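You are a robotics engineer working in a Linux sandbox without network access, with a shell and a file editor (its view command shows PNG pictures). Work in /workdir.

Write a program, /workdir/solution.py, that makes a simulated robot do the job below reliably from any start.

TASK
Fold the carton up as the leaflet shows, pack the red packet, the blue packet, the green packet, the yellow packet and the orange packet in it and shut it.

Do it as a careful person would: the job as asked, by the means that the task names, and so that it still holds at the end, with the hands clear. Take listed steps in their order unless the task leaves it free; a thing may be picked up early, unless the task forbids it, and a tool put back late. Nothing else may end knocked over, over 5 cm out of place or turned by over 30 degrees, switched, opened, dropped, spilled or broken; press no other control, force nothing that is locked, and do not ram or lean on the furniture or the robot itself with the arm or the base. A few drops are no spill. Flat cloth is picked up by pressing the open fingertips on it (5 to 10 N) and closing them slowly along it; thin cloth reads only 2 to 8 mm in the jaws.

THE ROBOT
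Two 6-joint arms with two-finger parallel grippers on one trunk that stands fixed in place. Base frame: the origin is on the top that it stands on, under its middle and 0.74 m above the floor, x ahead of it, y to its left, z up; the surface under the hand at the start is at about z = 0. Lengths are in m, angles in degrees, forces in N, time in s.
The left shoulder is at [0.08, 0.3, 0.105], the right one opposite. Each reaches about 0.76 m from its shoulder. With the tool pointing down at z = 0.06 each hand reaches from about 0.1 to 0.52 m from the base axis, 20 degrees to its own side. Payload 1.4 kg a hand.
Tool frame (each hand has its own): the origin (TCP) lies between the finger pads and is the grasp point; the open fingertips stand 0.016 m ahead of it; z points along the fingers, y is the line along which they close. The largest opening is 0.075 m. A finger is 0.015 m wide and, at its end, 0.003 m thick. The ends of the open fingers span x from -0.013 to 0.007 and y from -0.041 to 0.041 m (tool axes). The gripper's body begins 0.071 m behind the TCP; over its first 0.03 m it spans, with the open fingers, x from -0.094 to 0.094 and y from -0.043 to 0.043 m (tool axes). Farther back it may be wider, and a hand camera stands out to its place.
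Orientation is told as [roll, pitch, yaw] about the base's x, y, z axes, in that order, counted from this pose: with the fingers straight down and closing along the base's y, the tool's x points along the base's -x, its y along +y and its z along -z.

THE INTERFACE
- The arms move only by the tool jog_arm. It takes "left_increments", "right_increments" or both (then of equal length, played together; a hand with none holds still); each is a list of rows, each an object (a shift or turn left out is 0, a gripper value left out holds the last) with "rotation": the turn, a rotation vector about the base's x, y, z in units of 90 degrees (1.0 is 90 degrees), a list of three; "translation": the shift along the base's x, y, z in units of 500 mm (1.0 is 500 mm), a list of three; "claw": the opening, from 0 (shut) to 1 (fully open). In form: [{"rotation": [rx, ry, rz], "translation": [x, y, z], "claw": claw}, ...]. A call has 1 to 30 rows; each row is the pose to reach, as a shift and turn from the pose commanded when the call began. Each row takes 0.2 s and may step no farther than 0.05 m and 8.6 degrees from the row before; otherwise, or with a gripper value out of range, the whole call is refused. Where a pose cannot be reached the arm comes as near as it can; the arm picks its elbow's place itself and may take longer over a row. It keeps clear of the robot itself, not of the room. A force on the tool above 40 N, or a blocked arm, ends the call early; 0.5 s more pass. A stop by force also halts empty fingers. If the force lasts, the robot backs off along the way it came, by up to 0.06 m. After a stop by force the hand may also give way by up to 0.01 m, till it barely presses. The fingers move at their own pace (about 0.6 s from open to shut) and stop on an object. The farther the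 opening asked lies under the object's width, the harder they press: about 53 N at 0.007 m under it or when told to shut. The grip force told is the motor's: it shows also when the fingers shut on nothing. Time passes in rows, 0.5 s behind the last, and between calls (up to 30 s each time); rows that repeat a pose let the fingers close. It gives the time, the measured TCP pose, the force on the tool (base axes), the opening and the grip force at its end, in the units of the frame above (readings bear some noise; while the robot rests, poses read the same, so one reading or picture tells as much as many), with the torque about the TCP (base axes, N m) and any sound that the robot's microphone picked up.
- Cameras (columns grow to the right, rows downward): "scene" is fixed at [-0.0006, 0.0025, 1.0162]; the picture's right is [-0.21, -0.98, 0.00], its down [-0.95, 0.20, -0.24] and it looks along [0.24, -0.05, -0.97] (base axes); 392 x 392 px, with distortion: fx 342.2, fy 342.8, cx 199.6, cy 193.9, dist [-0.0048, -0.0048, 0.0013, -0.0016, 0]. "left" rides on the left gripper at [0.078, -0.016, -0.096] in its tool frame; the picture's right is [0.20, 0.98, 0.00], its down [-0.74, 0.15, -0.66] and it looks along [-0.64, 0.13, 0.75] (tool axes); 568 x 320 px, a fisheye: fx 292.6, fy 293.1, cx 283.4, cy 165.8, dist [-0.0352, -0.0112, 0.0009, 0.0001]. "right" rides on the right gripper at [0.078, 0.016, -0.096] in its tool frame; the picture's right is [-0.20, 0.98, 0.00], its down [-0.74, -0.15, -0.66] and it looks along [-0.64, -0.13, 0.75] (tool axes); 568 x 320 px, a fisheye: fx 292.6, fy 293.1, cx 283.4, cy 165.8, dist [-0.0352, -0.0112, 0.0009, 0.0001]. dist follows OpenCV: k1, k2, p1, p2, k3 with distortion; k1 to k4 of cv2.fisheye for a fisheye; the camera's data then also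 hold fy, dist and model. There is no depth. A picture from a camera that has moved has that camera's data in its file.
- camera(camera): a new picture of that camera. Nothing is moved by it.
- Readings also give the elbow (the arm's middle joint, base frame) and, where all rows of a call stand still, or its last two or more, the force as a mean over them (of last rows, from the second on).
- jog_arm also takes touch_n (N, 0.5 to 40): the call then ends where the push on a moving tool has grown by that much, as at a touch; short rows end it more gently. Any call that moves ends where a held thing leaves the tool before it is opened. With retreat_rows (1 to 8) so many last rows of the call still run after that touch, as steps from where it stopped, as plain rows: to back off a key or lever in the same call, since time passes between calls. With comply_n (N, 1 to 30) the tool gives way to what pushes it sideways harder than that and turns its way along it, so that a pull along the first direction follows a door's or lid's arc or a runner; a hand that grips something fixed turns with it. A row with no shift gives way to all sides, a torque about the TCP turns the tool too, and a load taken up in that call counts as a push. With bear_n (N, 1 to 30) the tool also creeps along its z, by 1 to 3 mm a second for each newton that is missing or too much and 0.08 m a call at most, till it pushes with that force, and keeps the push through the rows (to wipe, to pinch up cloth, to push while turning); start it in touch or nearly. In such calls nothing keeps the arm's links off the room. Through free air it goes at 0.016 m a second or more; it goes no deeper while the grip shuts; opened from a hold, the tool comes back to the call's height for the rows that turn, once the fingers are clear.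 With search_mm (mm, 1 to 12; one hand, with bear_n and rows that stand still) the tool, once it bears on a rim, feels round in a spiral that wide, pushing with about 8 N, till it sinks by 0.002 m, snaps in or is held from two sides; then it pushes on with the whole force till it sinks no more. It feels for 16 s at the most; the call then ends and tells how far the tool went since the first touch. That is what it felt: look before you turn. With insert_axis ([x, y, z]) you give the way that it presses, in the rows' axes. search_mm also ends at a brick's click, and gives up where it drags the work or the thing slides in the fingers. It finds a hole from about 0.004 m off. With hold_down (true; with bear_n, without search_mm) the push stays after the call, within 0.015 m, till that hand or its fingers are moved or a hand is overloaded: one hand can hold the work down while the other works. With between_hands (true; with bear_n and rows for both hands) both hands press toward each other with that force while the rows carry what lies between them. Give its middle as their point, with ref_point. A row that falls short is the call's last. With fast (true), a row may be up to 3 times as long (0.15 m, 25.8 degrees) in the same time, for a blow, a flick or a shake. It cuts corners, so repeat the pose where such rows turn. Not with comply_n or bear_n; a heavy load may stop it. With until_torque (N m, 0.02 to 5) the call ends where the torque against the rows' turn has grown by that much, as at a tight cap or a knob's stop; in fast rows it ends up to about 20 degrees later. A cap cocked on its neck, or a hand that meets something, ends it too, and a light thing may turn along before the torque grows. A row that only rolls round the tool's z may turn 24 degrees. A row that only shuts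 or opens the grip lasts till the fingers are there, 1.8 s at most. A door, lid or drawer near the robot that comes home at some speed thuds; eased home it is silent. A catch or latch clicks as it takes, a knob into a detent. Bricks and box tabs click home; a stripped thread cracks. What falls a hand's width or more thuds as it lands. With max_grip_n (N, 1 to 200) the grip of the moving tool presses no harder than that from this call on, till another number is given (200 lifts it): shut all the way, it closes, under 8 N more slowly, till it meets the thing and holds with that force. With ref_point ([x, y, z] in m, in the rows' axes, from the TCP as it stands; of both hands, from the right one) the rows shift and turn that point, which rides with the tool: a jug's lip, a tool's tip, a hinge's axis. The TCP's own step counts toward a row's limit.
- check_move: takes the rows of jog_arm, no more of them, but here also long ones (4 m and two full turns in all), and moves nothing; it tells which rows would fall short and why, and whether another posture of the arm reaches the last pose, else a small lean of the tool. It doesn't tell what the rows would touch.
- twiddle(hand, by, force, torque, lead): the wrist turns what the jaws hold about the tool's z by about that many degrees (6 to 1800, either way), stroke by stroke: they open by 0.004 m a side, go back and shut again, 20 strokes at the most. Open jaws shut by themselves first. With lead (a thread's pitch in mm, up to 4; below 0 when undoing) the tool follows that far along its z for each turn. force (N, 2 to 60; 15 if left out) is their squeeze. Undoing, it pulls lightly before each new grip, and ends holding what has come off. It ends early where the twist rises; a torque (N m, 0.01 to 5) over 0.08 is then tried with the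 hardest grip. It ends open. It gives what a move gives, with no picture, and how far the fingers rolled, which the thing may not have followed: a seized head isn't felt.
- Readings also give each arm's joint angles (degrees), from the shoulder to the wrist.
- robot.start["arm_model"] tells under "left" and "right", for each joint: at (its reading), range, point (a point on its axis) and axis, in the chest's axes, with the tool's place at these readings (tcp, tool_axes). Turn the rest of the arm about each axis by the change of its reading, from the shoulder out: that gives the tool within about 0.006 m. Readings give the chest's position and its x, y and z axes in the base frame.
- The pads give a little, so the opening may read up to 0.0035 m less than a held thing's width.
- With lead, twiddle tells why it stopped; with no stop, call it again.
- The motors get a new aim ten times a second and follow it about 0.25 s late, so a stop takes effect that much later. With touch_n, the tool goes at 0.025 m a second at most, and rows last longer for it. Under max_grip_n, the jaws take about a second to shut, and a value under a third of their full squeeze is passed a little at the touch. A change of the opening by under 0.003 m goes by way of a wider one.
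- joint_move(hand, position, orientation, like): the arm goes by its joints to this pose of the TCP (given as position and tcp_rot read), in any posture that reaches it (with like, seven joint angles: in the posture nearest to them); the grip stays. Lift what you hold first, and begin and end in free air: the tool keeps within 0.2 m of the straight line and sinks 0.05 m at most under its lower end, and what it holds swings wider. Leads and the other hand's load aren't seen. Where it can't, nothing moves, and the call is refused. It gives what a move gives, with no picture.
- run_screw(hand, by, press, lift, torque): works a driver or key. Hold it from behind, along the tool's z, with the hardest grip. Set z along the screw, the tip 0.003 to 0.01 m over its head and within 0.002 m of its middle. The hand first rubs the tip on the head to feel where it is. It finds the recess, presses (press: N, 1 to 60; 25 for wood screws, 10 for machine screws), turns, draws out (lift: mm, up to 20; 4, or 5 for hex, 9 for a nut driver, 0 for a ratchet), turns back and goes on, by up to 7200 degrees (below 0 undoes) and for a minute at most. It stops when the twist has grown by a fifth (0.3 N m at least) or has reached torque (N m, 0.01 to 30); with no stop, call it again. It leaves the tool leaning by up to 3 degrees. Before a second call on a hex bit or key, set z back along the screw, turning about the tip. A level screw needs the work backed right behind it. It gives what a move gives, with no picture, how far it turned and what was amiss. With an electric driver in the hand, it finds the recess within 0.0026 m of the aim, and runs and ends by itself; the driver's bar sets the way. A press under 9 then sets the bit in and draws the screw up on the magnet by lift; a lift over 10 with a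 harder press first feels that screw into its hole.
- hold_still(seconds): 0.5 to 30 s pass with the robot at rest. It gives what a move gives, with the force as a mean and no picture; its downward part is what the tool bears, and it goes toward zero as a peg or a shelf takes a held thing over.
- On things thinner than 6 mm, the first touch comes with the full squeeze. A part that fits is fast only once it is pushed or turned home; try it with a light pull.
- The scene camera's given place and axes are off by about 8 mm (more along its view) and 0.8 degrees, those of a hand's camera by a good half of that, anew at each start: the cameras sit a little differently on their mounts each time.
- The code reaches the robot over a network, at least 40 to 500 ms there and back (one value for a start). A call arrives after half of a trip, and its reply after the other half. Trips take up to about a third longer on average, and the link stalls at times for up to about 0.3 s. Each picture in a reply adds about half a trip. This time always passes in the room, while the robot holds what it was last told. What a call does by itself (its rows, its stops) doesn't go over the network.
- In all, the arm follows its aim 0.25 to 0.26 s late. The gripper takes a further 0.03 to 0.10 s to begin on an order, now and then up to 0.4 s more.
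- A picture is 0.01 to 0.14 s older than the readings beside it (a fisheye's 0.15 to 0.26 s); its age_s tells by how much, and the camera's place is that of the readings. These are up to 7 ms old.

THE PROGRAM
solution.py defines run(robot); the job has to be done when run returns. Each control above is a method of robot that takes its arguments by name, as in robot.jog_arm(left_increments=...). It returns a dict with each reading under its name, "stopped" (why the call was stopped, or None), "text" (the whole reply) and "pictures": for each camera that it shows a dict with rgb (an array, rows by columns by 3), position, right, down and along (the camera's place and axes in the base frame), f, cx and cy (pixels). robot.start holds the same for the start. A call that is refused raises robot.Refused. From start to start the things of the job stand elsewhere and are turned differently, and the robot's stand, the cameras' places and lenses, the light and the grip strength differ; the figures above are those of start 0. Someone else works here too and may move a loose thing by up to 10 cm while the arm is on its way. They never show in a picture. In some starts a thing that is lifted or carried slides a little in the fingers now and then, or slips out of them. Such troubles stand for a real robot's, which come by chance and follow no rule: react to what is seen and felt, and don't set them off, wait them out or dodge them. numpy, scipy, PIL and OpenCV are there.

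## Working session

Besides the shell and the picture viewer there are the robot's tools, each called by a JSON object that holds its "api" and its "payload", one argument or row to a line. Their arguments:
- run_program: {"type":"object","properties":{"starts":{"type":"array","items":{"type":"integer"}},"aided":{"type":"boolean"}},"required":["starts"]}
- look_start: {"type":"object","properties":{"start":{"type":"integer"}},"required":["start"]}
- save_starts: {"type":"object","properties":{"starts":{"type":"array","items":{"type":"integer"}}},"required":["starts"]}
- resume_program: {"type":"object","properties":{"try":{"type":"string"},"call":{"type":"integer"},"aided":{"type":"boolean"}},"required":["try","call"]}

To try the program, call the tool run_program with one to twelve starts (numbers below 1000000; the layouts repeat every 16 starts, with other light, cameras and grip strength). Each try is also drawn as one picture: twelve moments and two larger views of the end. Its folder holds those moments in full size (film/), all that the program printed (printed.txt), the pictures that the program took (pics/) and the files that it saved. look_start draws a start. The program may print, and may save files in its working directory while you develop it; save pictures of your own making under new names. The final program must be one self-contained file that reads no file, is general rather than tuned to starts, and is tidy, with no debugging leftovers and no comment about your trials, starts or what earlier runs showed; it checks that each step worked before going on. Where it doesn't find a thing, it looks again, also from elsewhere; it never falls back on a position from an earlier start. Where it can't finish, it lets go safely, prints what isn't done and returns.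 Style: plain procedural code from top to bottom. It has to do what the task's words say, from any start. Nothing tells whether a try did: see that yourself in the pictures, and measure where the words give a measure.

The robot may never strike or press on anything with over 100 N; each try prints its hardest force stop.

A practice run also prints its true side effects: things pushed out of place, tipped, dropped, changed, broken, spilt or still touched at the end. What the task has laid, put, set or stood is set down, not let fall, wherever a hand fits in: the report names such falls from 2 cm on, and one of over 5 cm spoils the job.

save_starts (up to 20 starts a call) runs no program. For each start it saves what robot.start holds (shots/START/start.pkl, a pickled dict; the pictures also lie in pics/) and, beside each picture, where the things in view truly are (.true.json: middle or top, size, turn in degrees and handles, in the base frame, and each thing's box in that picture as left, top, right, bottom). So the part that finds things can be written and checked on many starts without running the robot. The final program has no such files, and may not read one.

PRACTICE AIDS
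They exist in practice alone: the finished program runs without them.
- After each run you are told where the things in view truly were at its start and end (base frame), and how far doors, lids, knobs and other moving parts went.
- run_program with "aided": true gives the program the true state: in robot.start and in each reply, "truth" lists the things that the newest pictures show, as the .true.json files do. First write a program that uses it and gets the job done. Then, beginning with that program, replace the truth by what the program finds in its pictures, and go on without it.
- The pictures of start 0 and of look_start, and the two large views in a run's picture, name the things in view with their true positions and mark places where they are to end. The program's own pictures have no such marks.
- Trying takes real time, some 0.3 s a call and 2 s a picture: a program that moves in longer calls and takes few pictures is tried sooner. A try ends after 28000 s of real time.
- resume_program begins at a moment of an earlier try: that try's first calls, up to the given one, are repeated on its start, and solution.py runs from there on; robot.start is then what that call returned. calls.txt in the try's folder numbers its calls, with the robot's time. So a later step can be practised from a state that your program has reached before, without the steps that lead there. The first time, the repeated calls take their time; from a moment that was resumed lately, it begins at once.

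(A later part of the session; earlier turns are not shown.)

```bash
cd /workdir && ls; ls src* ; cat mk.sh final.sh env.sh; sed -n 1,420p solution.py
```

```text
__pycache__
br.sh
br2.sh
cnt.sh
d.sh
dev.py
ed.py
env.sh
final.sh
kin0.py
last.sh
local.py
mk.sh
mont.py
n.sh
notes.txt
old
pics
runs
shots
sim.py
solution.py
src
start0
t.py
t1.py
t10.py
t11.py
t12.py
t13.py
t14.py
t15.py
t16.py
t2.py
t20.py
t21.py
t22.py
t23.py
t24.py
t25.py
t26.py
t27.py
t28.py
t3.py
t30.py
t31.py
t32.py
t4.py
t40.py
t41.py
t42.py
t43.py
t44.py
t45.py
t46.py
t47.py
t5.py
t50.py
t51.py
t52.py
t53.py
t54.py
t55.py
t6.py
t60.py
t61.py
t62.py
t63.py
t64.py
t65.py
t66.py
t7.py
t70.py
t71.py
t72.py
t73.py
t74.py
t75.py
t76.py
t8.py
t9.py
tr.py
tr2.py
v
cam.py
dev0.py
dev1.py
e0.py
e1.py
e10.py
e11.py
e12.py
e13.py
e14.py
e15.py
e16.py
e17.py
e18.py
e2.py
e20.py
e21.py
e22.py
e23.py
e24.py
e25.py
e26.py
e27.py
e28.py
e29.py
e3.py
e30.py
e31.py
e32.py
e33.py
e34.py
e4.py
e5.py
e6.py
e7.py
e8.py
e9.py
find.py
fold.py
front.py
head.py
kin.py
lid.py
look.py
main.py
mot.py
off0.py
pack.py
see.py
shut.py
cd /workdir; cat src/kin.py src/cam.py src/see.py src/mot.py src/look.py src/fold.py src/front.py src/lid.py src/find.py src/pack.py src/shut.py src/main.py src/dev1.py src/$1.py > solution.py
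[ -n "$2" ] && python3 -c "
import pickle,base64;S=pickle.load(open('runs/$2/states.pkl','rb'));print('RESUME=',($3,base64.b64encode(S[min($3,max(S))])))" >> solution.py
true
cd /workdir; cat src/head.py src/kin.py src/cam.py src/see.py src/mot.py src/look.py src/fold.py src/front.py src/lid.py src/find.py src/pack.py src/shut.py src/main.py > solution.py
export OMP_NUM_THREADS=1 OPENBLAS_NUM_THREADS=1
"""Fold a flat carton into a box, pack five packets in it and shut its lid.

A model of the carton's panels is fitted to the hand cameras' pictures after each step. The fit tells where the carton
lies, how far each crease stands, and how the soft arms and their cameras differ from what they read.
"""
import itertools
import re

import numpy as np
import cv2
from scipy.ndimage import gaussian_filter1d, maximum_filter, maximum_filter1d
from scipy.spatial.transform import Rotation

HANDS = ('left', 'right')
SIDE = {'left': 1.0, 'right': -1.0}

# ---------------------------------------------------------------- kinematics
DOWN = np.diag([-1.0, 1.0, -1.0])
FLANGE = np.array([[0.0, 0, 1], [0, 1, 0], [-1, 0, 0]])
WRIST_TO_TCP = np.array([0.044, 0.0, 0.1663])
UPPER, FORE, FORE_RISE, WRIST = 0.264, 0.245, 0.06, 0.074
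Q_LOW = np.radians([-148, -88, -88, -88, -88, -118])
Q_HIGH = np.radians([148, 118, 85, 88, 88, 118])


def rx(a):
    c, s = np.cos(a), np.sin(a)
    return np.array([[1, 0, 0], [0, c, -s], [0, s, c]])


def ry(a):
    c, s = np.cos(a), np.sin(a)
    return np.array([[c, 0, s], [0, 1, 0], [-s, 0, c]])


def rz(a):
    c, s = np.cos(a), np.sin(a)
    return np.array([[c, -s, 0], [s, c, 0], [0, 0, 1]])


def turn(vector):
    return cv2.Rodrigues(np.asarray(vector, float))[0]


def turn_vector(R):
    return Rotation.from_matrix(R).as_rotvec()


def frame(R=np.eye(3), p=(0, 0, 0)):
    T = np.eye(4)
    T[:3, :3], T[:3, 3] = R, p
    return T


def inverse(T):
    return frame(T[:3, :3].T, -T[:3, :3].T @ T[:3, 3])


def apply(T, points):
    return np.asarray(points, float) @ T[:3, :3].T + T[:3, 3]


def chain(hand, q):
    """The tool's frame, and a point and the axis of each joint."""
    R = rz(q[0])
    p = np.array([0.06, 0.3 * SIDE[hand], 0.105])
    points, axes = [p], [R[:, 2]]
    for link, rotation, angle, axis in (((0.02, 0, 0), ry, q[1], 1), ((0, 0, UPPER), ry, q[2], 1),
                                        ((FORE, 0, FORE_RISE), ry, q[3], 1), ((WRIST, 0, 0), rz, q[4], 2),
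                                        ((0, 0, 0), rx, q[5], 0)):
        p = p + R @ link
        points.append(p)
        axes.append(R[:, axis])
        R = R @ rotation(angle)
    R = R @ FLANGE
    return frame(R, p + R @ WRIST_TO_TCP), np.array(points), np.array(axes)


def forward(hand, q):
    return chain(hand, q)[0]


def joints_for(hand, T):
    """The joint angles of a tool frame; the elbow's lies outside its range where it is too far."""
    R = T[:3, :3]
    w = T[:3, 3] - R @ WRIST_TO_TCP - (0.06, 0.3 * SIDE[hand], 0.105)
    swing = np.arctan2(w[1], w[0])
    M = rz(-swing) @ R @ FLANGE.T
    pitch = np.arctan2(-M[2, 0], M[0, 0])
    lean = np.arcsin(np.clip(M[1, 0], -1, 1))
    roll = np.arctan2(-M[1, 2], M[1, 1])
    x = np.hypot(w[0], w[1]) - 0.02 - WRIST * np.cos(pitch)
    z = w[2] + WRIST * np.sin(pitch)
    fore = np.hypot(FORE, FORE_RISE)
    bend = np.arccos(np.clip((x * x + z * z - UPPER ** 2 - fore ** 2) / (2 * UPPER * fore), -1, 1))
    shoulder = np.arctan2(x, z) - np.arctan2(fore * np.sin(bend), UPPER + fore * np.cos(bend))
    elbow = bend - np.arctan2(FORE, FORE_RISE) if bend > 0 else -np.pi
    return np.array([swing, shoulder, elbow, pitch - shoulder - elbow, lean, roll])


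def tool_read(reply, hand):
    R = Rotation.from_euler('xyz', reply[hand + '_tcp_rot'], degrees=True).as_matrix() @ DOWN
    return frame(R, reply[hand + '_position'])


# ---------------------------------------------------------------- cameras
def camera_frame(picture):
    R = np.array([picture['right'], picture['down'], picture['along']], float).T
    u, _, vt = np.linalg.svd(R)
    return frame(u @ vt, picture['position'])


def project(picture, points):
    """Pixels, in a hand's fisheye picture, of points that are given in the camera's own frame."""
    x, y, z = np.moveaxis(np.asarray(points, float), -1, 0)
    k = picture['dist']
    r = np.hypot(x, y) + 1e-12
    t = np.minimum(np.arctan2(r, z), 1.5)
    t2 = t * t
    s = t * (1 + t2 * (k[0] + t2 * (k[1] + t2 * (k[2] + t2 * k[3])))) / r
    return np.stack([picture['cx'] + picture['f'] * x * s, picture['cy'] + picture['fy'] * y * s], -1)


def sample(image, pixels):
    pixels = np.asarray(pixels, np.float32)
    flat = pixels.reshape(-1, 2)
    width = 1024
    flat = np.vstack([flat, np.zeros((-len(flat) % width or width, 2), np.float32)]).reshape(-1, width, 2)
    out = cv2.remap(image, flat, None, cv2.INTER_LINEAR, borderMode=cv2.BORDER_CONSTANT)
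    return out.reshape((-1,) + image.shape[2:])[:pixels.size // 2].reshape(pixels.shape[:-1] + image.shape[2:])


# ---------------------------------------------------------------- the carton's cut (mm; x toward the lid, z inward)
def band(start, end, width, tapered=None):
    return [(start, -width), (start, width), (end, tapered or width), (end, -(tapered or width))]


# Each panel with its parent and its corners; the first two corners lie on its crease. The base can tip on the table.
PANELS = {'base': (None, band(-66.5, 66.6, 96.5)),
          'front': ('base', band(-66.5, -111.5, 96.5)),
          'top': ('front', band(-111.5, -118.3, 93.1)),
          'inner': ('top', band(-118.3, -161.4, 93.1, 90.5)),
          'back': ('base', band(66.6, 111.6, 96.5)),
          'lid': ('back', band(111.6, 234.6, 91.9)),
          'flap': ('lid', band(234.6, 272.6, 87.8, 75.4))}
for name, parent, corners in (
        ('side', 'base', [(-63.2, 96.5), (63.2, 96.5), (63.2, 141.6), (-63.2, 141.6)]),
        ('front ear', '{} side', [(-63.2, 99.9), (-63.2, 139.7), (-101.3, 139.7), (-121.7, 129.6), (-121.7, 99.9)]),
        ('back ear', '{} side', [(63.2, 99.9), (63.2, 139.7), (96.7, 139.7), (116.3, 129.6), (116.3, 99.9)]),
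        ('wing', 'lid', [(228.9, 91.9), (117, 91.9), (120.4, 101), (131.1, 113), (146.9, 123), (159.6, 129.1),
                         (214.7, 129.1)])):
    PANELS.update({f'{hand} {name}': (parent.format(hand), np.array(corners) * (1, SIDE[hand])) for hand in HANDS})
CREASES = list(PANELS)
SLOTS = [((-59.8, 37), (-59.8, 70)), ((-59.8, -37), (-59.8, -70))]


def hinged(point, axis, degrees):
    """The turn about a line through a point given in mm."""
    R, p = turn(np.radians(degrees) * np.array(axis)), np.array(point) / 1000
    return frame(R, p - R @ p)


def placed(x, y, yaw):
    return frame(rz(np.radians(yaw)), (x, y, 0))


def heading(T):
    return np.degrees(np.arctan2(T[1, 0], T[0, 0]))


def borders(name):
    """The starts, ends and outward normals of a panel's borders."""
    starts = np.c_[PANELS[name][1], np.zeros(len(PANELS[name][1]))]
    ends = np.roll(starts, -1, 0)
    out = np.cross(ends - starts, (0, 0, 1))
    return starts, ends, out / np.linalg.norm(out, axis=1)[:, None] * np.sign(out[0] @ (starts[0] - starts.mean(0)))


BORDERS = {name: borders(name) for name in PANELS}


def panel_frames(box, angles):
    frames = {None: box}
    for name, angle in zip(CREASES, angles):
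        starts, _, out = BORDERS[name]
        frames[name] = frames[PANELS[name][0]] @ hinged(starts[0] + (0, 0, 1.5), (-out[0, 1], out[0, 0], 0), angle)
    return frames


def pieces(start, end, length=6.0):
    """A line given in mm as short pieces in m."""
    marks = np.linspace(start, end, max(2, round(np.linalg.norm(np.subtract(end, start)) / length) + 1)) / 1000
    return np.stack([marks[:-1], marks[1:]], 1)


def hidden(points, eye, frames):
    """Which of the points lie behind a panel."""
    behind = np.zeros(len(points), bool)
    for name, (starts, _, out) in BORDERS.items():
        normals = np.vstack([out, (0, 0, 1), (0, 0, -1)])
        levels = np.r_[(out * starts).sum(1) - 0.3, 2.6, -0.4] / 1000
        near, far = (apply(inverse(frames[name]), p) @ normals.T - levels for p in (points, eye))
        share = near / (near - far + 1e-12)
        behind |= np.where(near > far, share, 0).max(1, initial=0) < np.where(near > far, 1, share).min(1, initial=1)
    return behind


def carton_lines(box, angles, eye):
    """For each panel, in its own frame, the pieces of edges and creases that show from this place."""
    frames, lines = panel_frames(box, angles), {}
    bends = dict(zip(CREASES, np.radians(angles)))
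    for name, (starts, ends, out) in BORDERS.items():
        seen_from = apply(inverse(frames[name]), eye) * 1000
        if name == 'base':
            found = [pieces((*a, 3), (*b, 3)) for a, b in SLOTS]
        else:
            corner = (0, 0, 1.5) - out[0] * 1.5 * np.tan(np.clip(bends[name], 0, 2) / 2)
            found = [pieces(starts[0] + shift, ends[0] + shift) for shift in ((0, 0, 1.5) + corner, (0, 0, 0))
                     if bends[name] > 0.3]
            for a, b, normal in zip(starts[1:], ends[1:], out[1:]):
                up = (0, 0, 1.5 + np.sign(seen_from[2]) * (0.5 if normal @ (seen_from - a) > 0 else 1.5))
                if not any(parent == name and BORDERS[child][2][0] @ normal < -0.999
                           for child, (parent, _) in PANELS.items()):
                    found.append(pieces(a + up, b + up))
        lines[name] = np.vstack(found + [np.zeros((0, 2, 3))])
    shows = ~hidden(np.vstack([apply(frames[name], line.mean(1)) for name, line in lines.items()]), eye, frames)
    parts = np.split(shows, np.cumsum([len(line) for line in lines.values()]))
    return {name: line[part] for (name, line), part in zip(lines.items(), parts)}


# ---------------------------------------------------------------- fitting lines to a picture
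def edge_peaks(image, free, ends, reach, polarity):
    """Across each piece, the places and weights of the most marked steps and thin lines."""
    way = ends[:, 1] - ends[:, 0]
    across = way[:, ::-1] * (-1, 1) / (np.linalg.norm(way, axis=1)[:, None] + 1e-9)
    offsets = np.arange(-reach - 5, reach + 5.1, 0.5)
    grid = ends.mean(1)[:, None] + across[:, None] * offsets[:, None]
    profile = np.mean([sample(image, grid + way[:, None] * k) for k in np.linspace(-0.5, 0.5, 5)], 0)
    step, line = (gaussian_filter1d(profile, width, axis=1, order=order) for width, order in ((2.0, 1), (2.8, 2)))
    step -= gaussian_filter1d(profile, 8, axis=1, order=1)
    energy = np.maximum(polarity * step[..., 0], 0) if polarity else np.sqrt((step ** 2 + (3.6 * line) ** 2).sum(2))
    clear = sample(free, grid) > 0.99
    floor = np.clip(3.5 * np.median(energy[clear]), 0.005, 0.014) if clear.any() else 1
    tops = (energy >= np.roll(energy, 1, 1)) & (energy > np.roll(energy, -1, 1)) & clear & (np.abs(offsets) <= reach)
    best = np.argsort(-energy * tops, 1)[:, :8]
    strength = np.take_along_axis(energy * tops, best, 1) ** 2
    rival = np.take_along_axis(maximum_filter1d(energy * tops, 13, 1), best, 1) ** 2
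    return across, offsets[best], strength / (rival + floor ** 2), clear[:, len(offsets) // 2]


def fit_lines(views, model, mean, root, polarity=0):
    """The state near its mean whose lines lie best on the pictures' edges, with its spread and the pieces' hits.

    model(view, state) gives the visible pieces' names and a function that tells, for nearby states, their ends in the
    camera's frame. The columns of root are the ways in which the state may differ from its mean.
    """
    best = np.zeros(root.shape[1])
    unit, luck = np.eye(len(best)), np.random.default_rng(0)
    for scatter, tries in ((1.0, 60), (0.3, 20), (0.05, 1)):
        state, parts = mean + root @ best, []
        for view in views:
            names, lines = model(view, state)
            ends = project(view, lines(state))
            shifts = np.stack([project(view, lines(state + 0.001 * column)).mean(1) for column in root.T], 2)
            shifts = (shifts - ends.mean(1)[..., None]) / 0.001
            reach = int(np.clip(2.5 * scatter * np.percentile(np.linalg.norm(shifts, axis=(1, 2)), 97), 6, 70))
            across, places, weights, clear = edge_peaks(view['shades'], view['free'], ends, reach, polarity)
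            parts.append([part[clear] for part in (names, ends, (shifts * across[..., None]).sum(1), places, weights)])
        names, ends, J, places, weights = map(np.concatenate, zip(*parts))
        worth = np.clip(np.linalg.norm(ends[:, 1] - ends[:, 0], axis=1) / 5, 0.2, 1.3)
        places = places + (J @ best)[:, None]
        guesses = best + scatter * luck.normal(size=(tries, len(best))) * np.linspace(0, 1.4, tries)[:, None]
        for loose in (0.3, 0.25, 0.2, 0.15, 0.1, 0.07, 0.05, 0.03, 0.02, 0, 0, 0):
            variance = 1.2 ** 2 + (J * J).sum(1) * loose ** 2 * scatter
            near = weights * np.exp(-0.5 * (places - (guesses @ J.T)[..., None]) ** 2 / variance[:, None])
            total = near.sum(2)
            pull = worth * total / (total + 0.25) / (5 * variance)
            sureness = (J.T * pull[:, None]) @ J + unit
            aims = (near * places).sum(2) / (total + 1e-12)
            guesses = np.linalg.solve(sureness, ((pull * aims) @ J)[..., None])[..., 0]
        hits = near.max(2) * worth
        k = np.argmax(hits.sum(1) - 0.7 * (guesses ** 2).sum(1))
        best = guesses[k]
    return dict(mean=mean + root @ best, spread=root @ np.linalg.solve(sureness[k], root.T), hits=hits[k], worth=worth,
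                score=hits[k].sum() - 0.35 * worth.sum() - 0.7 * best @ best, names=names)


# ---------------------------------------------------------------- what is known of the arms and the carton
# One state, in mm and degrees: each arm's errors (six joint zeros, six joint scales, its foot's place, its tool's
# length), each camera's mount, the joints' play in the newest picture, the carton's place and its creases' angles.
ARM = {'left': np.arange(0, 16), 'right': np.arange(16, 32)}
MOUNT = {'left': np.arange(32, 38), 'right': np.arange(38, 44)}
PLAY = {'left': np.arange(44, 50), 'right': np.arange(50, 56)}
PLACE, BENDS = np.arange(56, 59), np.arange(59, 59 + len(CREASES))
ARM_MEAN = [0, 0, -0.3, 0.6, 0, 0, -1.25, -0.55, -0.2, -0.6, -0.6, -0.7, 2, 0, -1.7, -6]
ARM_SPREAD = [0.7, 0.4, 0.6, 1.8, 1.5, 2.6, 0.3, 0.25, 0.25, 0.35, 0.4, 0.3, 8, 3.5, 1.5, 2]
MOUNT_SPREAD = [4, 4, 5, 0.5, 0.5, 0.7]
PLAY_SPREAD = [0.12, 0.15, 0.1, 0.2, 0.2, 0.35]
CAMERA_PLACE = {'left': (78.2, -16.27, -96.15), 'right': (78.2, 16.27, -96.15)}
CAMERA_TURN = {'left': (-34.35, -27.95, 74.67), 'right': (-29.5, -36.25, 96.8)}
FINGER_OUTLINE = np.array([(-24.6, 0, -10), (-3.9, 0, 16), (7.96, 0, 16), (7.96, 2.7, 16),
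                           (7.96, 7.55, -10.8), (7.96, 15.57, -30)])
FINGER_SECTIONS = [(16, -4, 2.7), (-10, -24.6, 7.4), (-33, -50, 17), (-50, -94, 24), (-72, -94, 24)]
known = {}


def forget():
    known['mean'] = np.r_[ARM_MEAN * 2, np.zeros(27 + len(CREASES))]
    spreads = np.r_[ARM_SPREAD * 2, MOUNT_SPREAD * 2, PLAY_SPREAD * 2, [100] * 3, [0.05] * len(CREASES)]
    known['spread'] = np.diag(spreads ** 2)
    known['creep'] = np.array([0.01 if name == 'base' else 0.3 for name in CREASES])


def suppose(index, values, spreads):
    """Put new beliefs in place of the old ones."""
    known['spread'][index, :] = known['spread'][:, index] = 0
    known['spread'][index, index] = np.square(spreads)
    known['mean'][index] = values


def mount(hand, error=np.zeros(6)):
    R = turn(np.radians(error[3:])) @ turn(np.radians(CAMERA_TURN[hand]))
    return frame(R, (CAMERA_PLACE[hand] + error[:3]) / 1000)


def truly(hand, q, errors):
    """Where the tool truly is at these joint readings."""
    T = forward(hand, q + np.radians(errors[:6] + errors[6:12] * (q - np.radians([-45 * SIDE[hand], 0, 20, 65, 0, 0]))))
    T[:3, 3] += (errors[12:15] + errors[15] * (T[:3, 2] + (0, 0, 1))) / 1000
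    return T


def joints_to(hand, T):
    """The joint readings at which the tool truly is at this frame."""
    aim = T
    for _ in range(3):
        aim = aim @ inverse(truly(hand, joints_for(hand, aim), known['mean'][ARM[hand]])) @ T
    return joints_for(hand, aim)


def tool_seen(view, hand, state):
    return truly(hand, view['joints'][hand] + np.radians(state[PLAY[hand]]), state[ARM[hand]])


def eye_frame(view, state):
    return tool_seen(view, view['hand'], state) @ mount(view['hand'], state[MOUNT[view['hand']]])


def box_frame(state):
    return placed(*state[PLACE] / (1000, 1000, 1))


def prepare(hand, picture, joints, widths):
    """A picture with what is needed to read it."""
    logs = np.log(picture['rgb'].astype(np.float32) + 10)
    shades = logs @ np.array([[0.25, 0.5, 0.25], [-0.9, 0.6, 0.3]], np.float32).T
    joints = {**joints, hand: joints_for(hand, camera_frame(picture) @ inverse(mount(hand)))}
    view = dict(picture, hand=hand, joints=joints, widths=widths, shades=shades)
    return dict(view, free=unmasked(view))


def unmasked(view):
    """Where in the picture neither a finger nor the lens's rim hides the room."""
    free = (cv2.blur(view['rgb'].max(2), (5, 5)) > 14).astype(np.uint8)
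    to_eye = inverse(eye_frame(view, known['mean']))
    for hand in HANDS:
        T, half = to_eye @ tool_seen(view, hand, known['mean']), view['widths'][hand] * 500
        for side in (1, -1):
            rings = [[(x, side * (half + y), z) for x in (back, 8) for y in (0, thick * (1 if x > 0 else 0.6))]
                     for z, back, thick in FINGER_SECTIONS]
            for a, b in zip(rings, rings[1:]):
                corners = apply(T, np.array(a + b) / 1000)
                if (corners[:, 2] > 0.01).all():
                    cv2.fillConvexPoly(free, cv2.convexHull(project(view, corners).round().astype(np.int32)), 0)
    return cv2.erode(free, np.ones((7, 7), np.uint8), borderValue=0).astype(np.float32)


def fit_fingers(views):
    """The outline of the open fingers tells how the camera sits on the hand."""
    hand = views[0]['hand']
    outline = FINGER_OUTLINE + (0, OPENING * 500, 0)
    fingers = outline, outline[::-1] * (1, -1, 1)
    lines = np.vstack([pieces(a, b, 2.5) for finger in fingers for a, b in zip(finger, finger[1:])])
    ends = lambda state: apply(inverse(mount(hand, state[MOUNT[hand]])), lines)
    red = [dict(view, shades=view['rgb'][..., [0, 0]] / np.float32(400), free=view['free'] * 0 + 1) for view in views]
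    return fit_lines(red, lambda *_: (np.full(len(lines), 'finger'), ends),
                     known['mean'], np.linalg.cholesky(known['spread']), -1)


def fit_carton(views):
    return fit_lines(views, carton_model, known['mean'], np.linalg.cholesky(known['spread']))


def likeliest_angle(views, state, index, least):
    """The angle of one crease that fits best, whatever was expected of it."""
    column = np.eye(len(state))[index]
    fits = [fit_lines(views, carton_model, np.where(column, angle, state), 9 * column[:, None])
            for angle in range(least, 111, 20)]
    return max(fits, key=lambda fit: fit['score'])['mean'][index]


def ground(view, height, cell):
    """A grid of points over the table and their pixels."""
    x, y = np.meshgrid(np.arange(-0.1, 0.62, cell), np.arange(-0.7, 0.7, cell))
    points = np.stack([x, y, np.full(x.shape, height)], -1)
    return points, project(view, apply(inverse(eye_frame(view, known['mean'])), points))


def blank_places(view, count=4, cell=0.004):
    """The likeliest places of the flat blank: where its outline parts lighter card from darker table."""
    points, pixels = ground(view, 0.003, cell)
    free = sample(view['free'], pixels)
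    red, _, blue = np.moveaxis(sample(cv2.blur(view['rgb'], (3, 3)), pixels).astype(np.float32), -1, 0)
    free = cv2.erode(free * (red > 1.25 * blue), np.ones((3, 3), np.uint8))
    light = sample(cv2.blur(view['shades'], (3, 3)), pixels) @ np.float32([1, 2])
    light = cv2.GaussianBlur(light * free, (0, 0), 1.5) / (cv2.GaussianBlur(free, (0, 0), 1.5) + 1e-6)
    slope = np.array(np.gradient(light)[::-1]) * free
    slope = [cv2.GaussianBlur(part / (np.hypot(*slope) + 0.03), (0, 0), 1.5) for part in slope]
    yaws, size, scores = np.arange(-72, 73, 3), round(0.3 / cell), []
    for yaw in yaws:
```

View /workdir/runs/085_start2007/film.png

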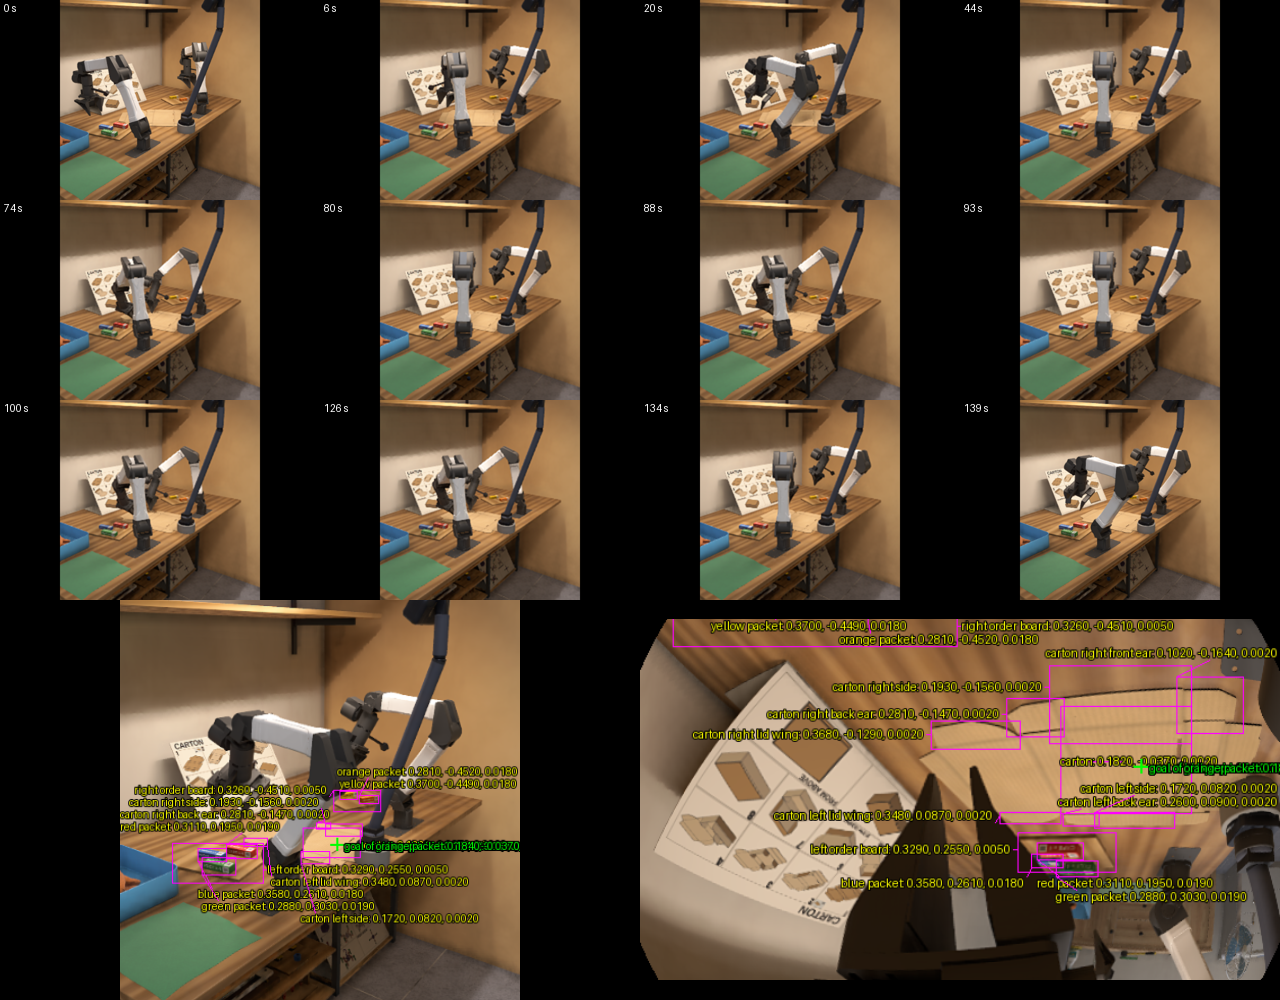

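View /workdir/runs/085_start2009/film.png

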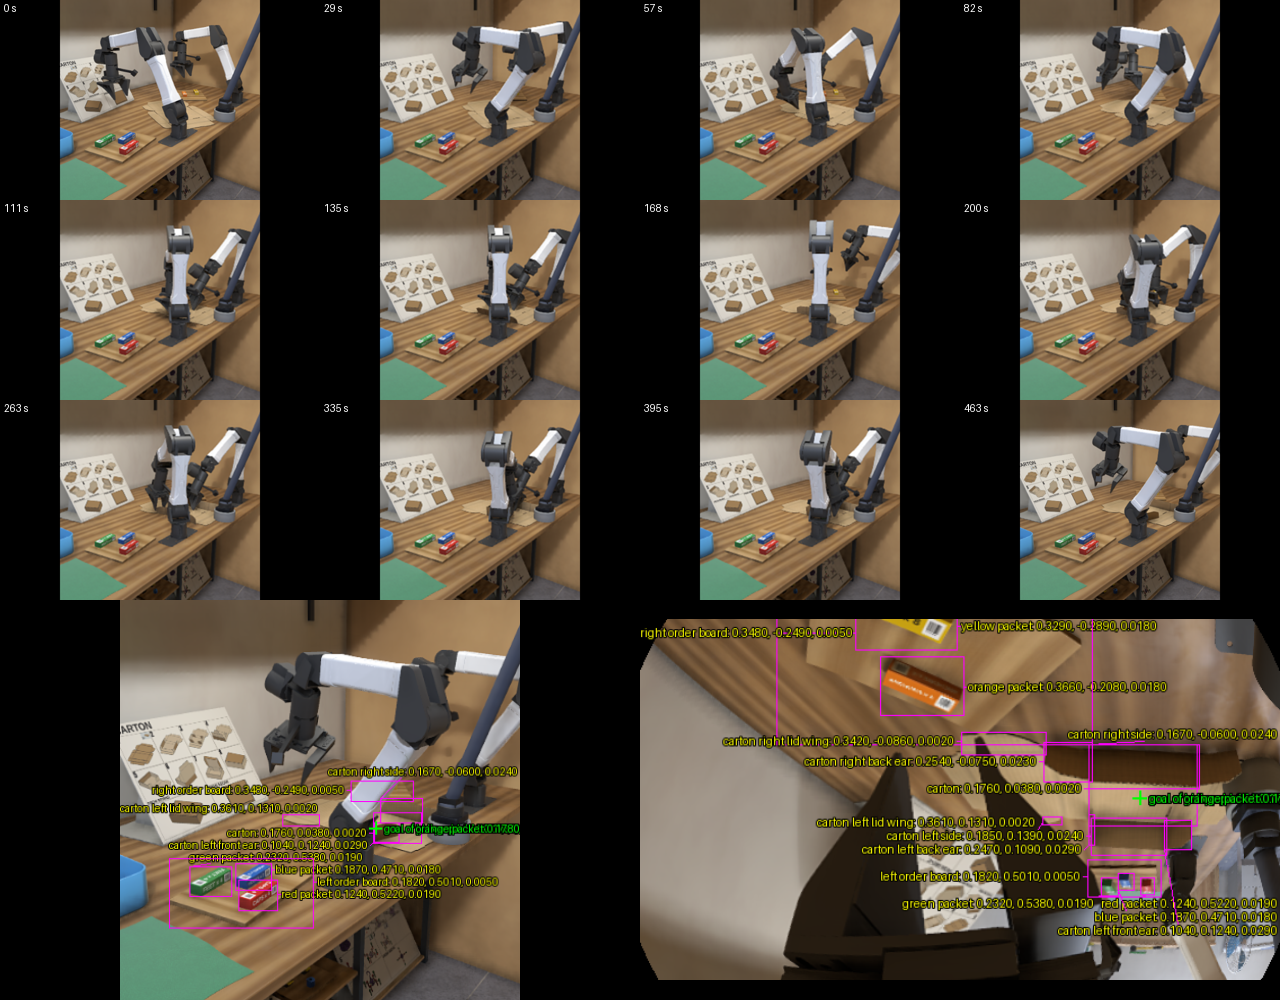

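```bash
cd /workdir && sed -n 420,900p solution.py
```

```text
    for yaw in yaws:
        shape = np.zeros((2 * size + 1,) * 2, np.float32)
        for starts, _, _ in BORDERS.values():
            panel = apply(placed(0, 0, yaw), starts)[:, :2] / 1000 / cell + size
            cv2.fillConvexPoly(shape, panel.round().astype(np.int32), 1)
        scores.append(sum(cv2.filter2D(part, -1, rim, borderType=cv2.BORDER_CONSTANT)
                          for part, rim in zip(slope, np.gradient(shape)[::-1])))
    scores = np.array(scores) * (np.hypot(points[..., 0] - 0.2, points[..., 1]) < 0.28)
    tops = np.argsort(-scores * (scores == maximum_filter(scores, (5, 9, 9))), None)[:count]
    return [(*points[row, column, :2] * 1000, yaws[k]) for k, row, column in zip(*np.unravel_index(tops, scores.shape))]


def believe(fit):
    known.update(mean=fit['mean'].copy(), spread=(fit['spread'] + fit['spread'].T) / 2)
    for hand in HANDS:
        suppose(PLAY[hand], 0, PLAY_SPREAD)


def carton_model(view, guess):
    lines = carton_lines(box_frame(guess), guess[BENDS], eye_frame(view, guess)[:3, 3])

    def ends(state):
        frames = panel_frames(inverse(eye_frame(view, state)) @ box_frame(state), state[BENDS])
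        return np.vstack([apply(frames[name], line) for name, line in lines.items()])

    return np.array([name for name, line in lines.items() for _ in line]), ends


# ---------------------------------------------------------------- moving the soft arms
STIFFNESS = np.array([80.0, 80, 80, 10, 10, 10])
SAG = np.radians([0, 0.14, 0.15, 0, 0, 0])
TIP = np.array([0.0015, 0.0, 0.016])
OPENING = 0.075
ROOM = np.eye(4)
PARKED = (260, 285, 160, -18, -22, -75)
arms = {hand: {} for hand in HANDS}
world = {}


class Trouble(Exception):
    """A step has gone wrong and may be tried again."""


class Unfinished(Exception):
    """The job cannot be finished."""


def take_reply(reply):
    world['reply'] = reply
    world['clicked'] |= 'click' in reply.get('text', '')
    for hand in HANDS:
        arms[hand].update(read=joints_for(hand, tool_read(reply, hand)), width=reply[hand + '_gripper_width'])
    return reply


def tool(hand):
    """Where the tool truly is, by the readings and the calibration."""
    return truly(hand, arms[hand]['read'], known['mean'][ARM[hand]])


def tip(hand):
    return apply(tool(hand), TIP)


def jacobian(hand, q):
    T, points, axes = chain(hand, q)
    return np.hstack([np.cross(axes, apply(T, TIP) - points), axes]).T


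def friction(q):
    """How far each joint trails its aim while it moves."""
    return np.radians([0.45, 0.55 + 0.11 * abs(5.4 + 8.1 * np.sin(q[1])), 1.07, 1.12, 1.0, 0.85])


def blend(A, B, share, R=None):
    """The tool frame part of the way along the fingertip's straight line, turned evenly or as given."""
    if R is None:
        R = turn(share * turn_vector(B[:3, :3] @ A[:3, :3].T)) @ A[:3, :3]
    return frame(R, apply(A, TIP) * (1 - share) + apply(B, TIP) * share - R @ TIP)


def joints_along(hand, A, B, count):
    """Joint angles from A to B. Where a joint's end bars the shortest turn, the hand turns as its joints allow."""
    shares = np.linspace(0, 1, count + 1)
    straight = np.linspace(joints_to(hand, A), joints_to(hand, B), count + 1)
    by_joints = [truly(hand, q, known['mean'][ARM[hand]])[:3, :3] for q in straight]
    for turns in ([None] * len(shares), by_joints):
        way = np.array([joints_to(hand, blend(A, B, share, R)) for share, R in zip(shares, turns)])
        if ((way[1:] > Q_LOW - 0.03) & (way[1:] < Q_HIGH + 0.03)).all():
            return way
    raise Trouble(f'the {hand} arm does not reach')


def apart(A, B):
    return np.linalg.norm(A[:3, 3] - B[:3, 3]), np.degrees(np.linalg.norm(turn_vector(A[:3, :3] @ B[:3, :3].T)))


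def take_over(hand):
    """Make the arm's aim known again by sending it to where it stands."""
    arm = arms[hand]
    arm.update(sent=np.clip(arm['read'], Q_LOW + 0.02, Q_HIGH - 0.02), adrift=False)
    T = forward(hand, arm['sent'])
    angles = Rotation.from_matrix(T[:3, :3] @ DOWN).as_euler('xyz', degrees=True)
    try:
        take_reply(world['robot'].joint_move(hand=hand, position=T[:3, 3].tolist(), orientation=angles.tolist()))
    except world['robot'].Refused:
        arm['adrift'] = True


def rows_needed(hand, start, end):
    """Into how many rows the way between two sets of joint angles has to be cut."""
    for parts in itertools.count(1):
        marks = [forward(hand, q) for q in np.linspace(start, end, parts + 1)]
        if np.less([apart(A, B) for A, B in zip(marks, marks[1:])], (0.045, 8.0)).all():
            return parts


def send(tracks, tries=3, **options):
    """Play rows of (joint aims, claw) for one or both hands."""
    for hand in tracks:
        if arms[hand]['adrift']:
            take_over(hand)
    rows = {hand: [] for hand in tracks}
    last = {hand: arms[hand]['sent'] for hand in tracks}
    for step in zip(*tracks.values()):
        step = {hand: (np.clip(q, Q_LOW + 0.01, Q_HIGH - 0.01), claw) for hand, (q, claw) in zip(tracks, step)}
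        parts = max(rows_needed(hand, last[hand], q) for hand, (q, _) in step.items())
        for hand, (q, claw) in step.items():
            rows[hand] += [(last[hand] + (q - last[hand]) * (i + 1) / parts, claw) for i in range(parts)]
            last[hand] = q
    count = max(map(len, rows.values()))
    for first in range(0, count, 30):
        arguments = {}
        for hand in tracks:
            start = forward(hand, arms[hand]['sent'])
            arguments[hand + '_increments'] = []
            for q, claw in rows[hand][first:first + 30]:
                T = forward(hand, q)
                arguments[hand + '_increments'].append({
                    'translation': ((T - start)[:3, 3] / 0.5).tolist(),
                    'rotation': (turn_vector(T[:3, :3] @ start[:3, :3].T) / (np.pi / 2)).tolist(),
                    'claw': float(np.clip(claw, 0, 1))})
                arms[hand]['sent'] = q
        try:
            reply = take_reply(world['robot'].jog_arm(**arguments, **options))
        except world['robot'].Refused as refusal:
            reply = dict(stopped=str(refusal), text='')
        text = reply['text']
        short = re.search(r'out of reach.*?row (\d+)', text) or re.search(r'row (\d+).*left the tool', text)
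        if reply['stopped'] or short:
            idle = {hand: [(0.75 * arm['sent'] + 0.25 * arm['read'], arm['claw'])] * count
                    for hand, arm in arms.items()}
            for hand in HANDS:
                take_over(hand)
            if short and tries and 'other arm' not in text:
                done = min(first + int(short[1]), count - 1)
                return send({hand: rows.get(hand, idle[hand])[done:] for hand in HANDS}, tries - 1, **options)
            for hand in HANDS:
                arms[hand].update(way=np.zeros(6), aim=tool(hand), force=np.zeros(6))
            raise Trouble(reply['stopped'] or 'a pose was out of reach')


def pose(T=None, claw=None, force=None, pace=0.02, rows=1, finger=0, lead=None, torque=(0, 0, 0)):
    """One stop on a hand's way; what is left out stays as it was.

    The hand bears on with force, at finger mm along its y. pace is the way per row, rows their least number, and lead
    the share of the joints' friction that the aim makes up for.
    """
    if force is not None:
        force = np.r_[force, np.cross(T[:3, 1] * finger / 1000, force) if finger else torque]
    if lead is None and T is not None:
        lead = 1.0
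    return dict(aim=T, claw=claw, force=force, pace=pace, rows=rows, lead=lead)


def move(tight=None, grip=None, **ways):
    """Lead the hands through their stops; the k-th stops of both hands are reached together."""
    tracks, planned = {hand: [] for hand in ways}, {hand: dict(arms[hand]) for hand in ways}
    ways = {hand: way if isinstance(way, list) else [way] for hand, way in ways.items()}
    for k in range(max(map(len, ways.values()))):
        stops, count = {}, 1
        for hand, way in ways.items():
            stop = dict(way[k] if k < len(way) else pose())
            if stop['force'] is None and stop['aim'] is not None:
                stop['force'] = np.zeros(6)
            stops[hand] = stop = {key: planned[hand][key] if value is None else value for key, value in stop.items()}
            far, turned = apart(planned[hand]['aim'], stop['aim'])
            count = max(count, stop['rows'], int(max(far / stop['pace'], turned / 7.0)) + 1)
        for hand, stop in stops.items():
            arm = planned[hand]
            before, *way = joints_along(hand, arm['aim'], stop['aim'], count)
            for share, q in zip(np.arange(1, count + 1) / count, way):
                force = arm['force'] * (1 - share) + np.asarray(stop['force']) * share
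                arm['way'] = np.clip(arm['way'] + (q - before) / np.radians(0.15), -1, 1)
                lead = arm['way'] * friction(q) * (arm['lead'] * (1 - share) + stop['lead'] * share)
                aim = q + lead - SAG + jacobian(hand, q).T @ force / STIFFNESS
                tracks[hand].append((aim, arm['claw'] + (stop['claw'] - arm['claw']) * share))
                before = q
            arm.update(aim=stop['aim'], claw=stop['claw'], lead=stop['lead'], force=np.asarray(stop['force'], float))
    for hand, track in tracks.items():
        track.append(track[-1])
        arms[hand].update(planned[hand])
    send(tracks, **({'max_grip_n': grip} if grip else {}))
    if tight:
        settle(list(ways), tight)


def settle(hands, tolerance):
    """Take out what friction has left between the free hands and their aims."""
    for _ in range(3):
        tracks = {}
        for hand in hands:
            arm = arms[hand]
            if not arm['force'].any() and astray(hand) > tolerance:
                q = joints_to(hand, arm['aim'])
                miss = np.clip(q - arm['read'], -0.03, 0.03)
                counts = np.abs(miss) * np.linalg.norm(jacobian(hand, q)[:3], axis=0) > 0.4 * tolerance
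                onward = np.sign(miss) * (arm['sent'] - arm['read']) > 0.4 * friction(q)
                aim = np.where(onward, arm['sent'] + miss, q + np.sign(miss) * friction(q) * 0.9)
                arm['way'] = np.where(counts, np.sign(miss), arm['way'])
                tracks[hand] = [(np.where(counts, aim, arm['sent']), arm['claw'])]
        if not tracks:
            return
        send(tracks)


def astray(hand):
    """How far the fingertip is from its aim."""
    return np.linalg.norm(tip(hand) - apply(arms[hand]['aim'], TIP))


def other(hand):
    return 'left' if hand == 'right' else 'right'


def cos_sin(degrees):
    return np.cos(np.radians(degrees)), np.sin(np.radians(degrees))


def spot(site, hand, x, y, z, lean=0, pitch=-10, yaw=0, finger=0):
    """A tool frame from its fingertip in mm; y, lean and finger count toward the hand's own side."""
    s = SIDE[hand]
    for eased in range(0, 30, 2):
        R = site[:3, :3] @ rz(np.radians(s * yaw)) @ rx(np.radians(-s * lean)) @ ry(np.radians(pitch - eased)) @ DOWN
        T = frame(R, apply(site, np.array([x, s * y, z]) / 1000) - R @ (TIP + [0, s * finger / 1000, 0]))
        if joints_for(hand, T)[3] < np.radians(80):
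            break
    return T


def toward(site, hand, x, y, z):
    return site[:3, :3] @ (x, SIDE[hand] * y, z)


def above(T, height=0.065, claw=None):
    return pose(frame(p=(0, 0, max(0, height - apply(T, TIP)[2]))) @ T, claw, pace=0.035)


def raised(hand, height=0.065):
    return [pose(force=(0, 0, 0), rows=2)] * bool(arms[hand]['force'].any()) + [above(arms[hand]['aim'], height)]


def rest(seconds):
    take_reply(world['robot'].hold_still(seconds=seconds))


def parked(hand):
    return pose(spot(ROOM, hand, *PARKED), pace=0.04)


def begin(robot):
    forget()
    world.update({'robot': robot, 'clicked': False, 'packets': {}, 'packer': 'left', 'set down': None})
    take_reply(robot.hold_still(seconds=0.5))
    for hand, arm in arms.items():
        arm.update(sent=arm['read'], aim=tool(hand), way=np.zeros(6), force=np.zeros(6), lead=1.0, adrift=False,
                   claw=np.clip(arm['width'] / OPENING, 0, 1))


def let_go():
    """Take the load off both hands, open them a little and lift them clear."""
    for hand, arm in arms.items():
        try:
            here, claw = tool(hand), min(1, arm['width'] / OPENING + 0.2)
            move(grip=200, **{hand: [pose(here, lead=0, rows=2), pose(claw=claw, rows=3), above(here, 0.085)]})
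        except Trouble as trouble:
            print('While letting go:', trouble)


# ---------------------------------------------------------------- looking at the carton
# Fingertip x, y, z, lean, pitch and yaw of a hand whose camera sees the middle of the table.
OVERVIEWS = [(203, 95, 124, 0, -4, -75), (340, 130, 114, 0, 0, -100), (190, 120, 120, 5, -8, -35)]
FAR_VIEWS = [(200, 140, 155, -3, -17, -60), (310, 120, 135, 0, -22, -110), (230, 105, 130, 0, -22, -85)]
CLOSE_VIEWS = [(320, 100, 75, 25, -5, -45), (250, 50, 70, 55, -5, 0),
               (170, 70, 75, 25, -22, -8), (187, 96, 65, -8, -10, -13)]


def carton():
    return box_frame(known['mean'])


def bend(name):
    return known['mean'][BENDS[CREASES.index(name)]]


def expect(name, angle, spread=6.0):
    suppose([BENDS[CREASES.index(name)]], angle, spread)
    known['creep'][CREASES.index(name)] = min(2, 0.6 * spread)


def expect_at(box, spread=8.0):
    suppose(PLACE, (*box[:2, 3] * 1000, heading(box)), (spread, spread, spread / 2))


def take_view(hand):
    picture = world['robot'].camera(camera=hand)['pictures'][hand]
    return prepare(hand, picture, *({name: arms[name][key] for name in HANDS} for key in ('read', 'width')))


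def share_found(fit, names=tuple(PANELS)):
    chosen = np.isin(fit['names'], names)
    return fit['hits'][chosen].sum() / (fit['worth'][chosen].sum() + 1)


def best_fit(views, index, choices, spreads, fitter=fit_carton):
    """The best of the fits that start from each of these beliefs."""
    fits = []
    for choice in choices:
        before = {key: value.copy() for key, value in known.items()}
        suppose(index, choice, spreads)
        fits.append(fitter(views))
        known.update(before)
    return max(fits, key=lambda fit: fit['score'])


def fit_shapes(views, shapes):
    if not shapes:
        return fit_carton(views)
    index = BENDS[[CREASES.index(name) for name in shapes]]
    fit = best_fit(views, index, zip(*shapes.values()), 8)
    suppose(index, fit['mean'][index], 5)
    return fit


def look(hands, doubts=(), shapes=None, touched=True):
    """Bring the beliefs in line with new pictures, and tell whether they fit.

    All angles are tried for the creases in doubt; shapes gives sets of angles to try for a chain of creases.
    """
    views = [take_view(hand) for hand in hands]
    loose = np.r_[PLACE, BENDS, ARM[hands[0]][12:15]]
    drift = np.r_[5, 5, 2, known['creep']] * (1 if touched else 0.05)
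    known['spread'][loose, loose] += np.r_[drift, [0.4] * 3] ** 2
    fit = fit_shapes(views, shapes)
    if share_found(fit) < 0.42:
        around = [(x, y, 0) for x in range(-90, 91, 45) for y in range(-90, 91, 45)]
        fit = best_fit(views, PLACE, known['mean'][PLACE] + around, (18, 18, 9))
        if share_found(fit) < 0.36:
            return False
        suppose(PLACE, fit['mean'][PLACE], (4, 4, 2))
        fit = fit_shapes(views, shapes)
    for name in doubts:
        index = BENDS[CREASES.index(name)]
        angle = likeliest_angle(views, fit['mean'], index, -40 if 'ear' in name else 0)
        if abs(angle - fit['mean'][index]) > 4:
            rival = best_fit(views, [index], [angle], 4)
            if rival['score'] > fit['score'] + 1:
                fit = rival
                suppose([index], fit['mean'][index], 4)
    believe(fit)
    return True


def go_look(hand, place, claw=0, site=ROOM):
    """Bring a hand's camera to a place and park the other hand. Tells whether they got there."""
    try:
        move(**{hand: pose(spot(site, hand, *place), claw, pace=0.04), other(hand): parked(other(hand))})
    except Trouble as trouble:
        print('Going to look:', trouble)
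        let_go()
        return False
    return True


def inspect(hand, doubts=(), shapes=None, first=0):
    viewers, places = ((hand, other(hand)), OVERVIEWS) if carton()[1, 0] > -0.7 else (['left'], FAR_VIEWS)
    for viewer, place in 2 * list(itertools.product(viewers, places[first:] + places[:first])):
        if go_look(viewer, place) and look([viewer, other(viewer)], doubts, shapes):
            return
    raise Unfinished('the carton is not to be seen')


def learn_mount(hand, views):
    index, spreads = MOUNT[hand][:3], MOUNT_SPREAD[:3]
    fit = views and best_fit(views, index, itertools.product((-7, 7), repeat=3), spreads, fit_fingers)
    if not fit or share_found(fit, ['finger']) < 0.5:
        raise Unfinished(f'the {hand} camera does not show its fingers')
    suppose(index, fit['mean'][index], spreads)
    believe(fit_fingers(views))


def find_carton():
    """Find the flat blank, and learn from it and from the fingers how the cameras and the joints truly lie."""
    found = False
    for hand in HANDS:
        views = [take_view(hand) for place in OVERVIEWS if go_look(hand, place, 1)]
        learn_mount(hand, views)
        for view in views:
            view['free'] = unmasked(view)
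            fit = fit_carton([view]) if found else None
            if not found or share_found(fit) < 0.5:
                fit = best_fit([view], PLACE, blank_places(view), (15, 15, 4))
            if share_found(fit) > 0.5:
                believe(fit)
                found = True
    if not found:
        raise Unfinished('the blank is not to be seen')


def calibrate():
    for hand in HANDS:
        for place in CLOSE_VIEWS:
            go_look(hand, place)
            look([hand], touched=False)


def attempt(what, step, check, tries=4):
    """Do a step, and again as long as its check tells that it has not worked."""
    for _ in range(tries):
        try:
            step()
        except Trouble as trouble:
            print(f'{what}: {trouble}')
            let_go()
        if check():
            return
    raise Unfinished(what + ' did not work')


def bent(hand, least, name, *doubts, first=0):
    """Look, and tell whether this crease stands at this angle at least."""
    inspect(hand, sorted((name, *doubts), key=CREASES.index), first=first)
    return bend(name) >= least


# ---------------------------------------------------------------- the side walls and the ears
def between(A, B, share):
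    R = turn(share * turn_vector(B[:3, :3] @ A[:3, :3].T)) @ A[:3, :3]
    return frame(R, A[:3, 3] * (1 - share) + B[:3, 3] * share)


def lies_at(goal, far, turned):
    return all(np.less(apart(carton(), goal), (far, turned)))


def slide_blank(goal):
    """Slide the blank by its flat lid, under a fingertip of each hand."""
    box, ways = carton(), {}
    for hand in HANDS:
        at = lambda site, z: spot(site, hand, 138, 76, z, 27, -5)
        way = apply(at(goal, 3), TIP) - apply(at(box, 3), TIP)
        force = 4.5 * way / (np.linalg.norm(way) + 0.004) + (0, 0, -5)
        ways[hand] = [pose(at(box, 75), 0, pace=0.04), pose(at(box, 16)), pose(at(box, 4), force=(0, 0, -5), rows=4),
                      pose(force=force),
                      *(pose(at(between(box, goal, k), 4), force=force, pace=0.01) for k in (0.35, 0.7, 1.08)),
                      pose(rows=2), pose(at(goal, 8), rows=2), pose(at(goal, 70))]
    move(**ways)
    expect_at(goal, 14)


def place_blank(far=0.025, aside=0.027):
    """Bring the blank square between the arms, on the side of the table where its lid had room."""
    side = world.setdefault('free side', apply(carton(), (0.12, 0, 0))[1])
    goal = placed(0.178, np.clip(side, -aside, aside), 0)
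    lies_well = lambda: lies_at(goal, far, 6) and abs(carton()[1, 3]) < aside + 0.014

    def check():
        inspect('left')
        return lies_well()

    if not lies_well():
```

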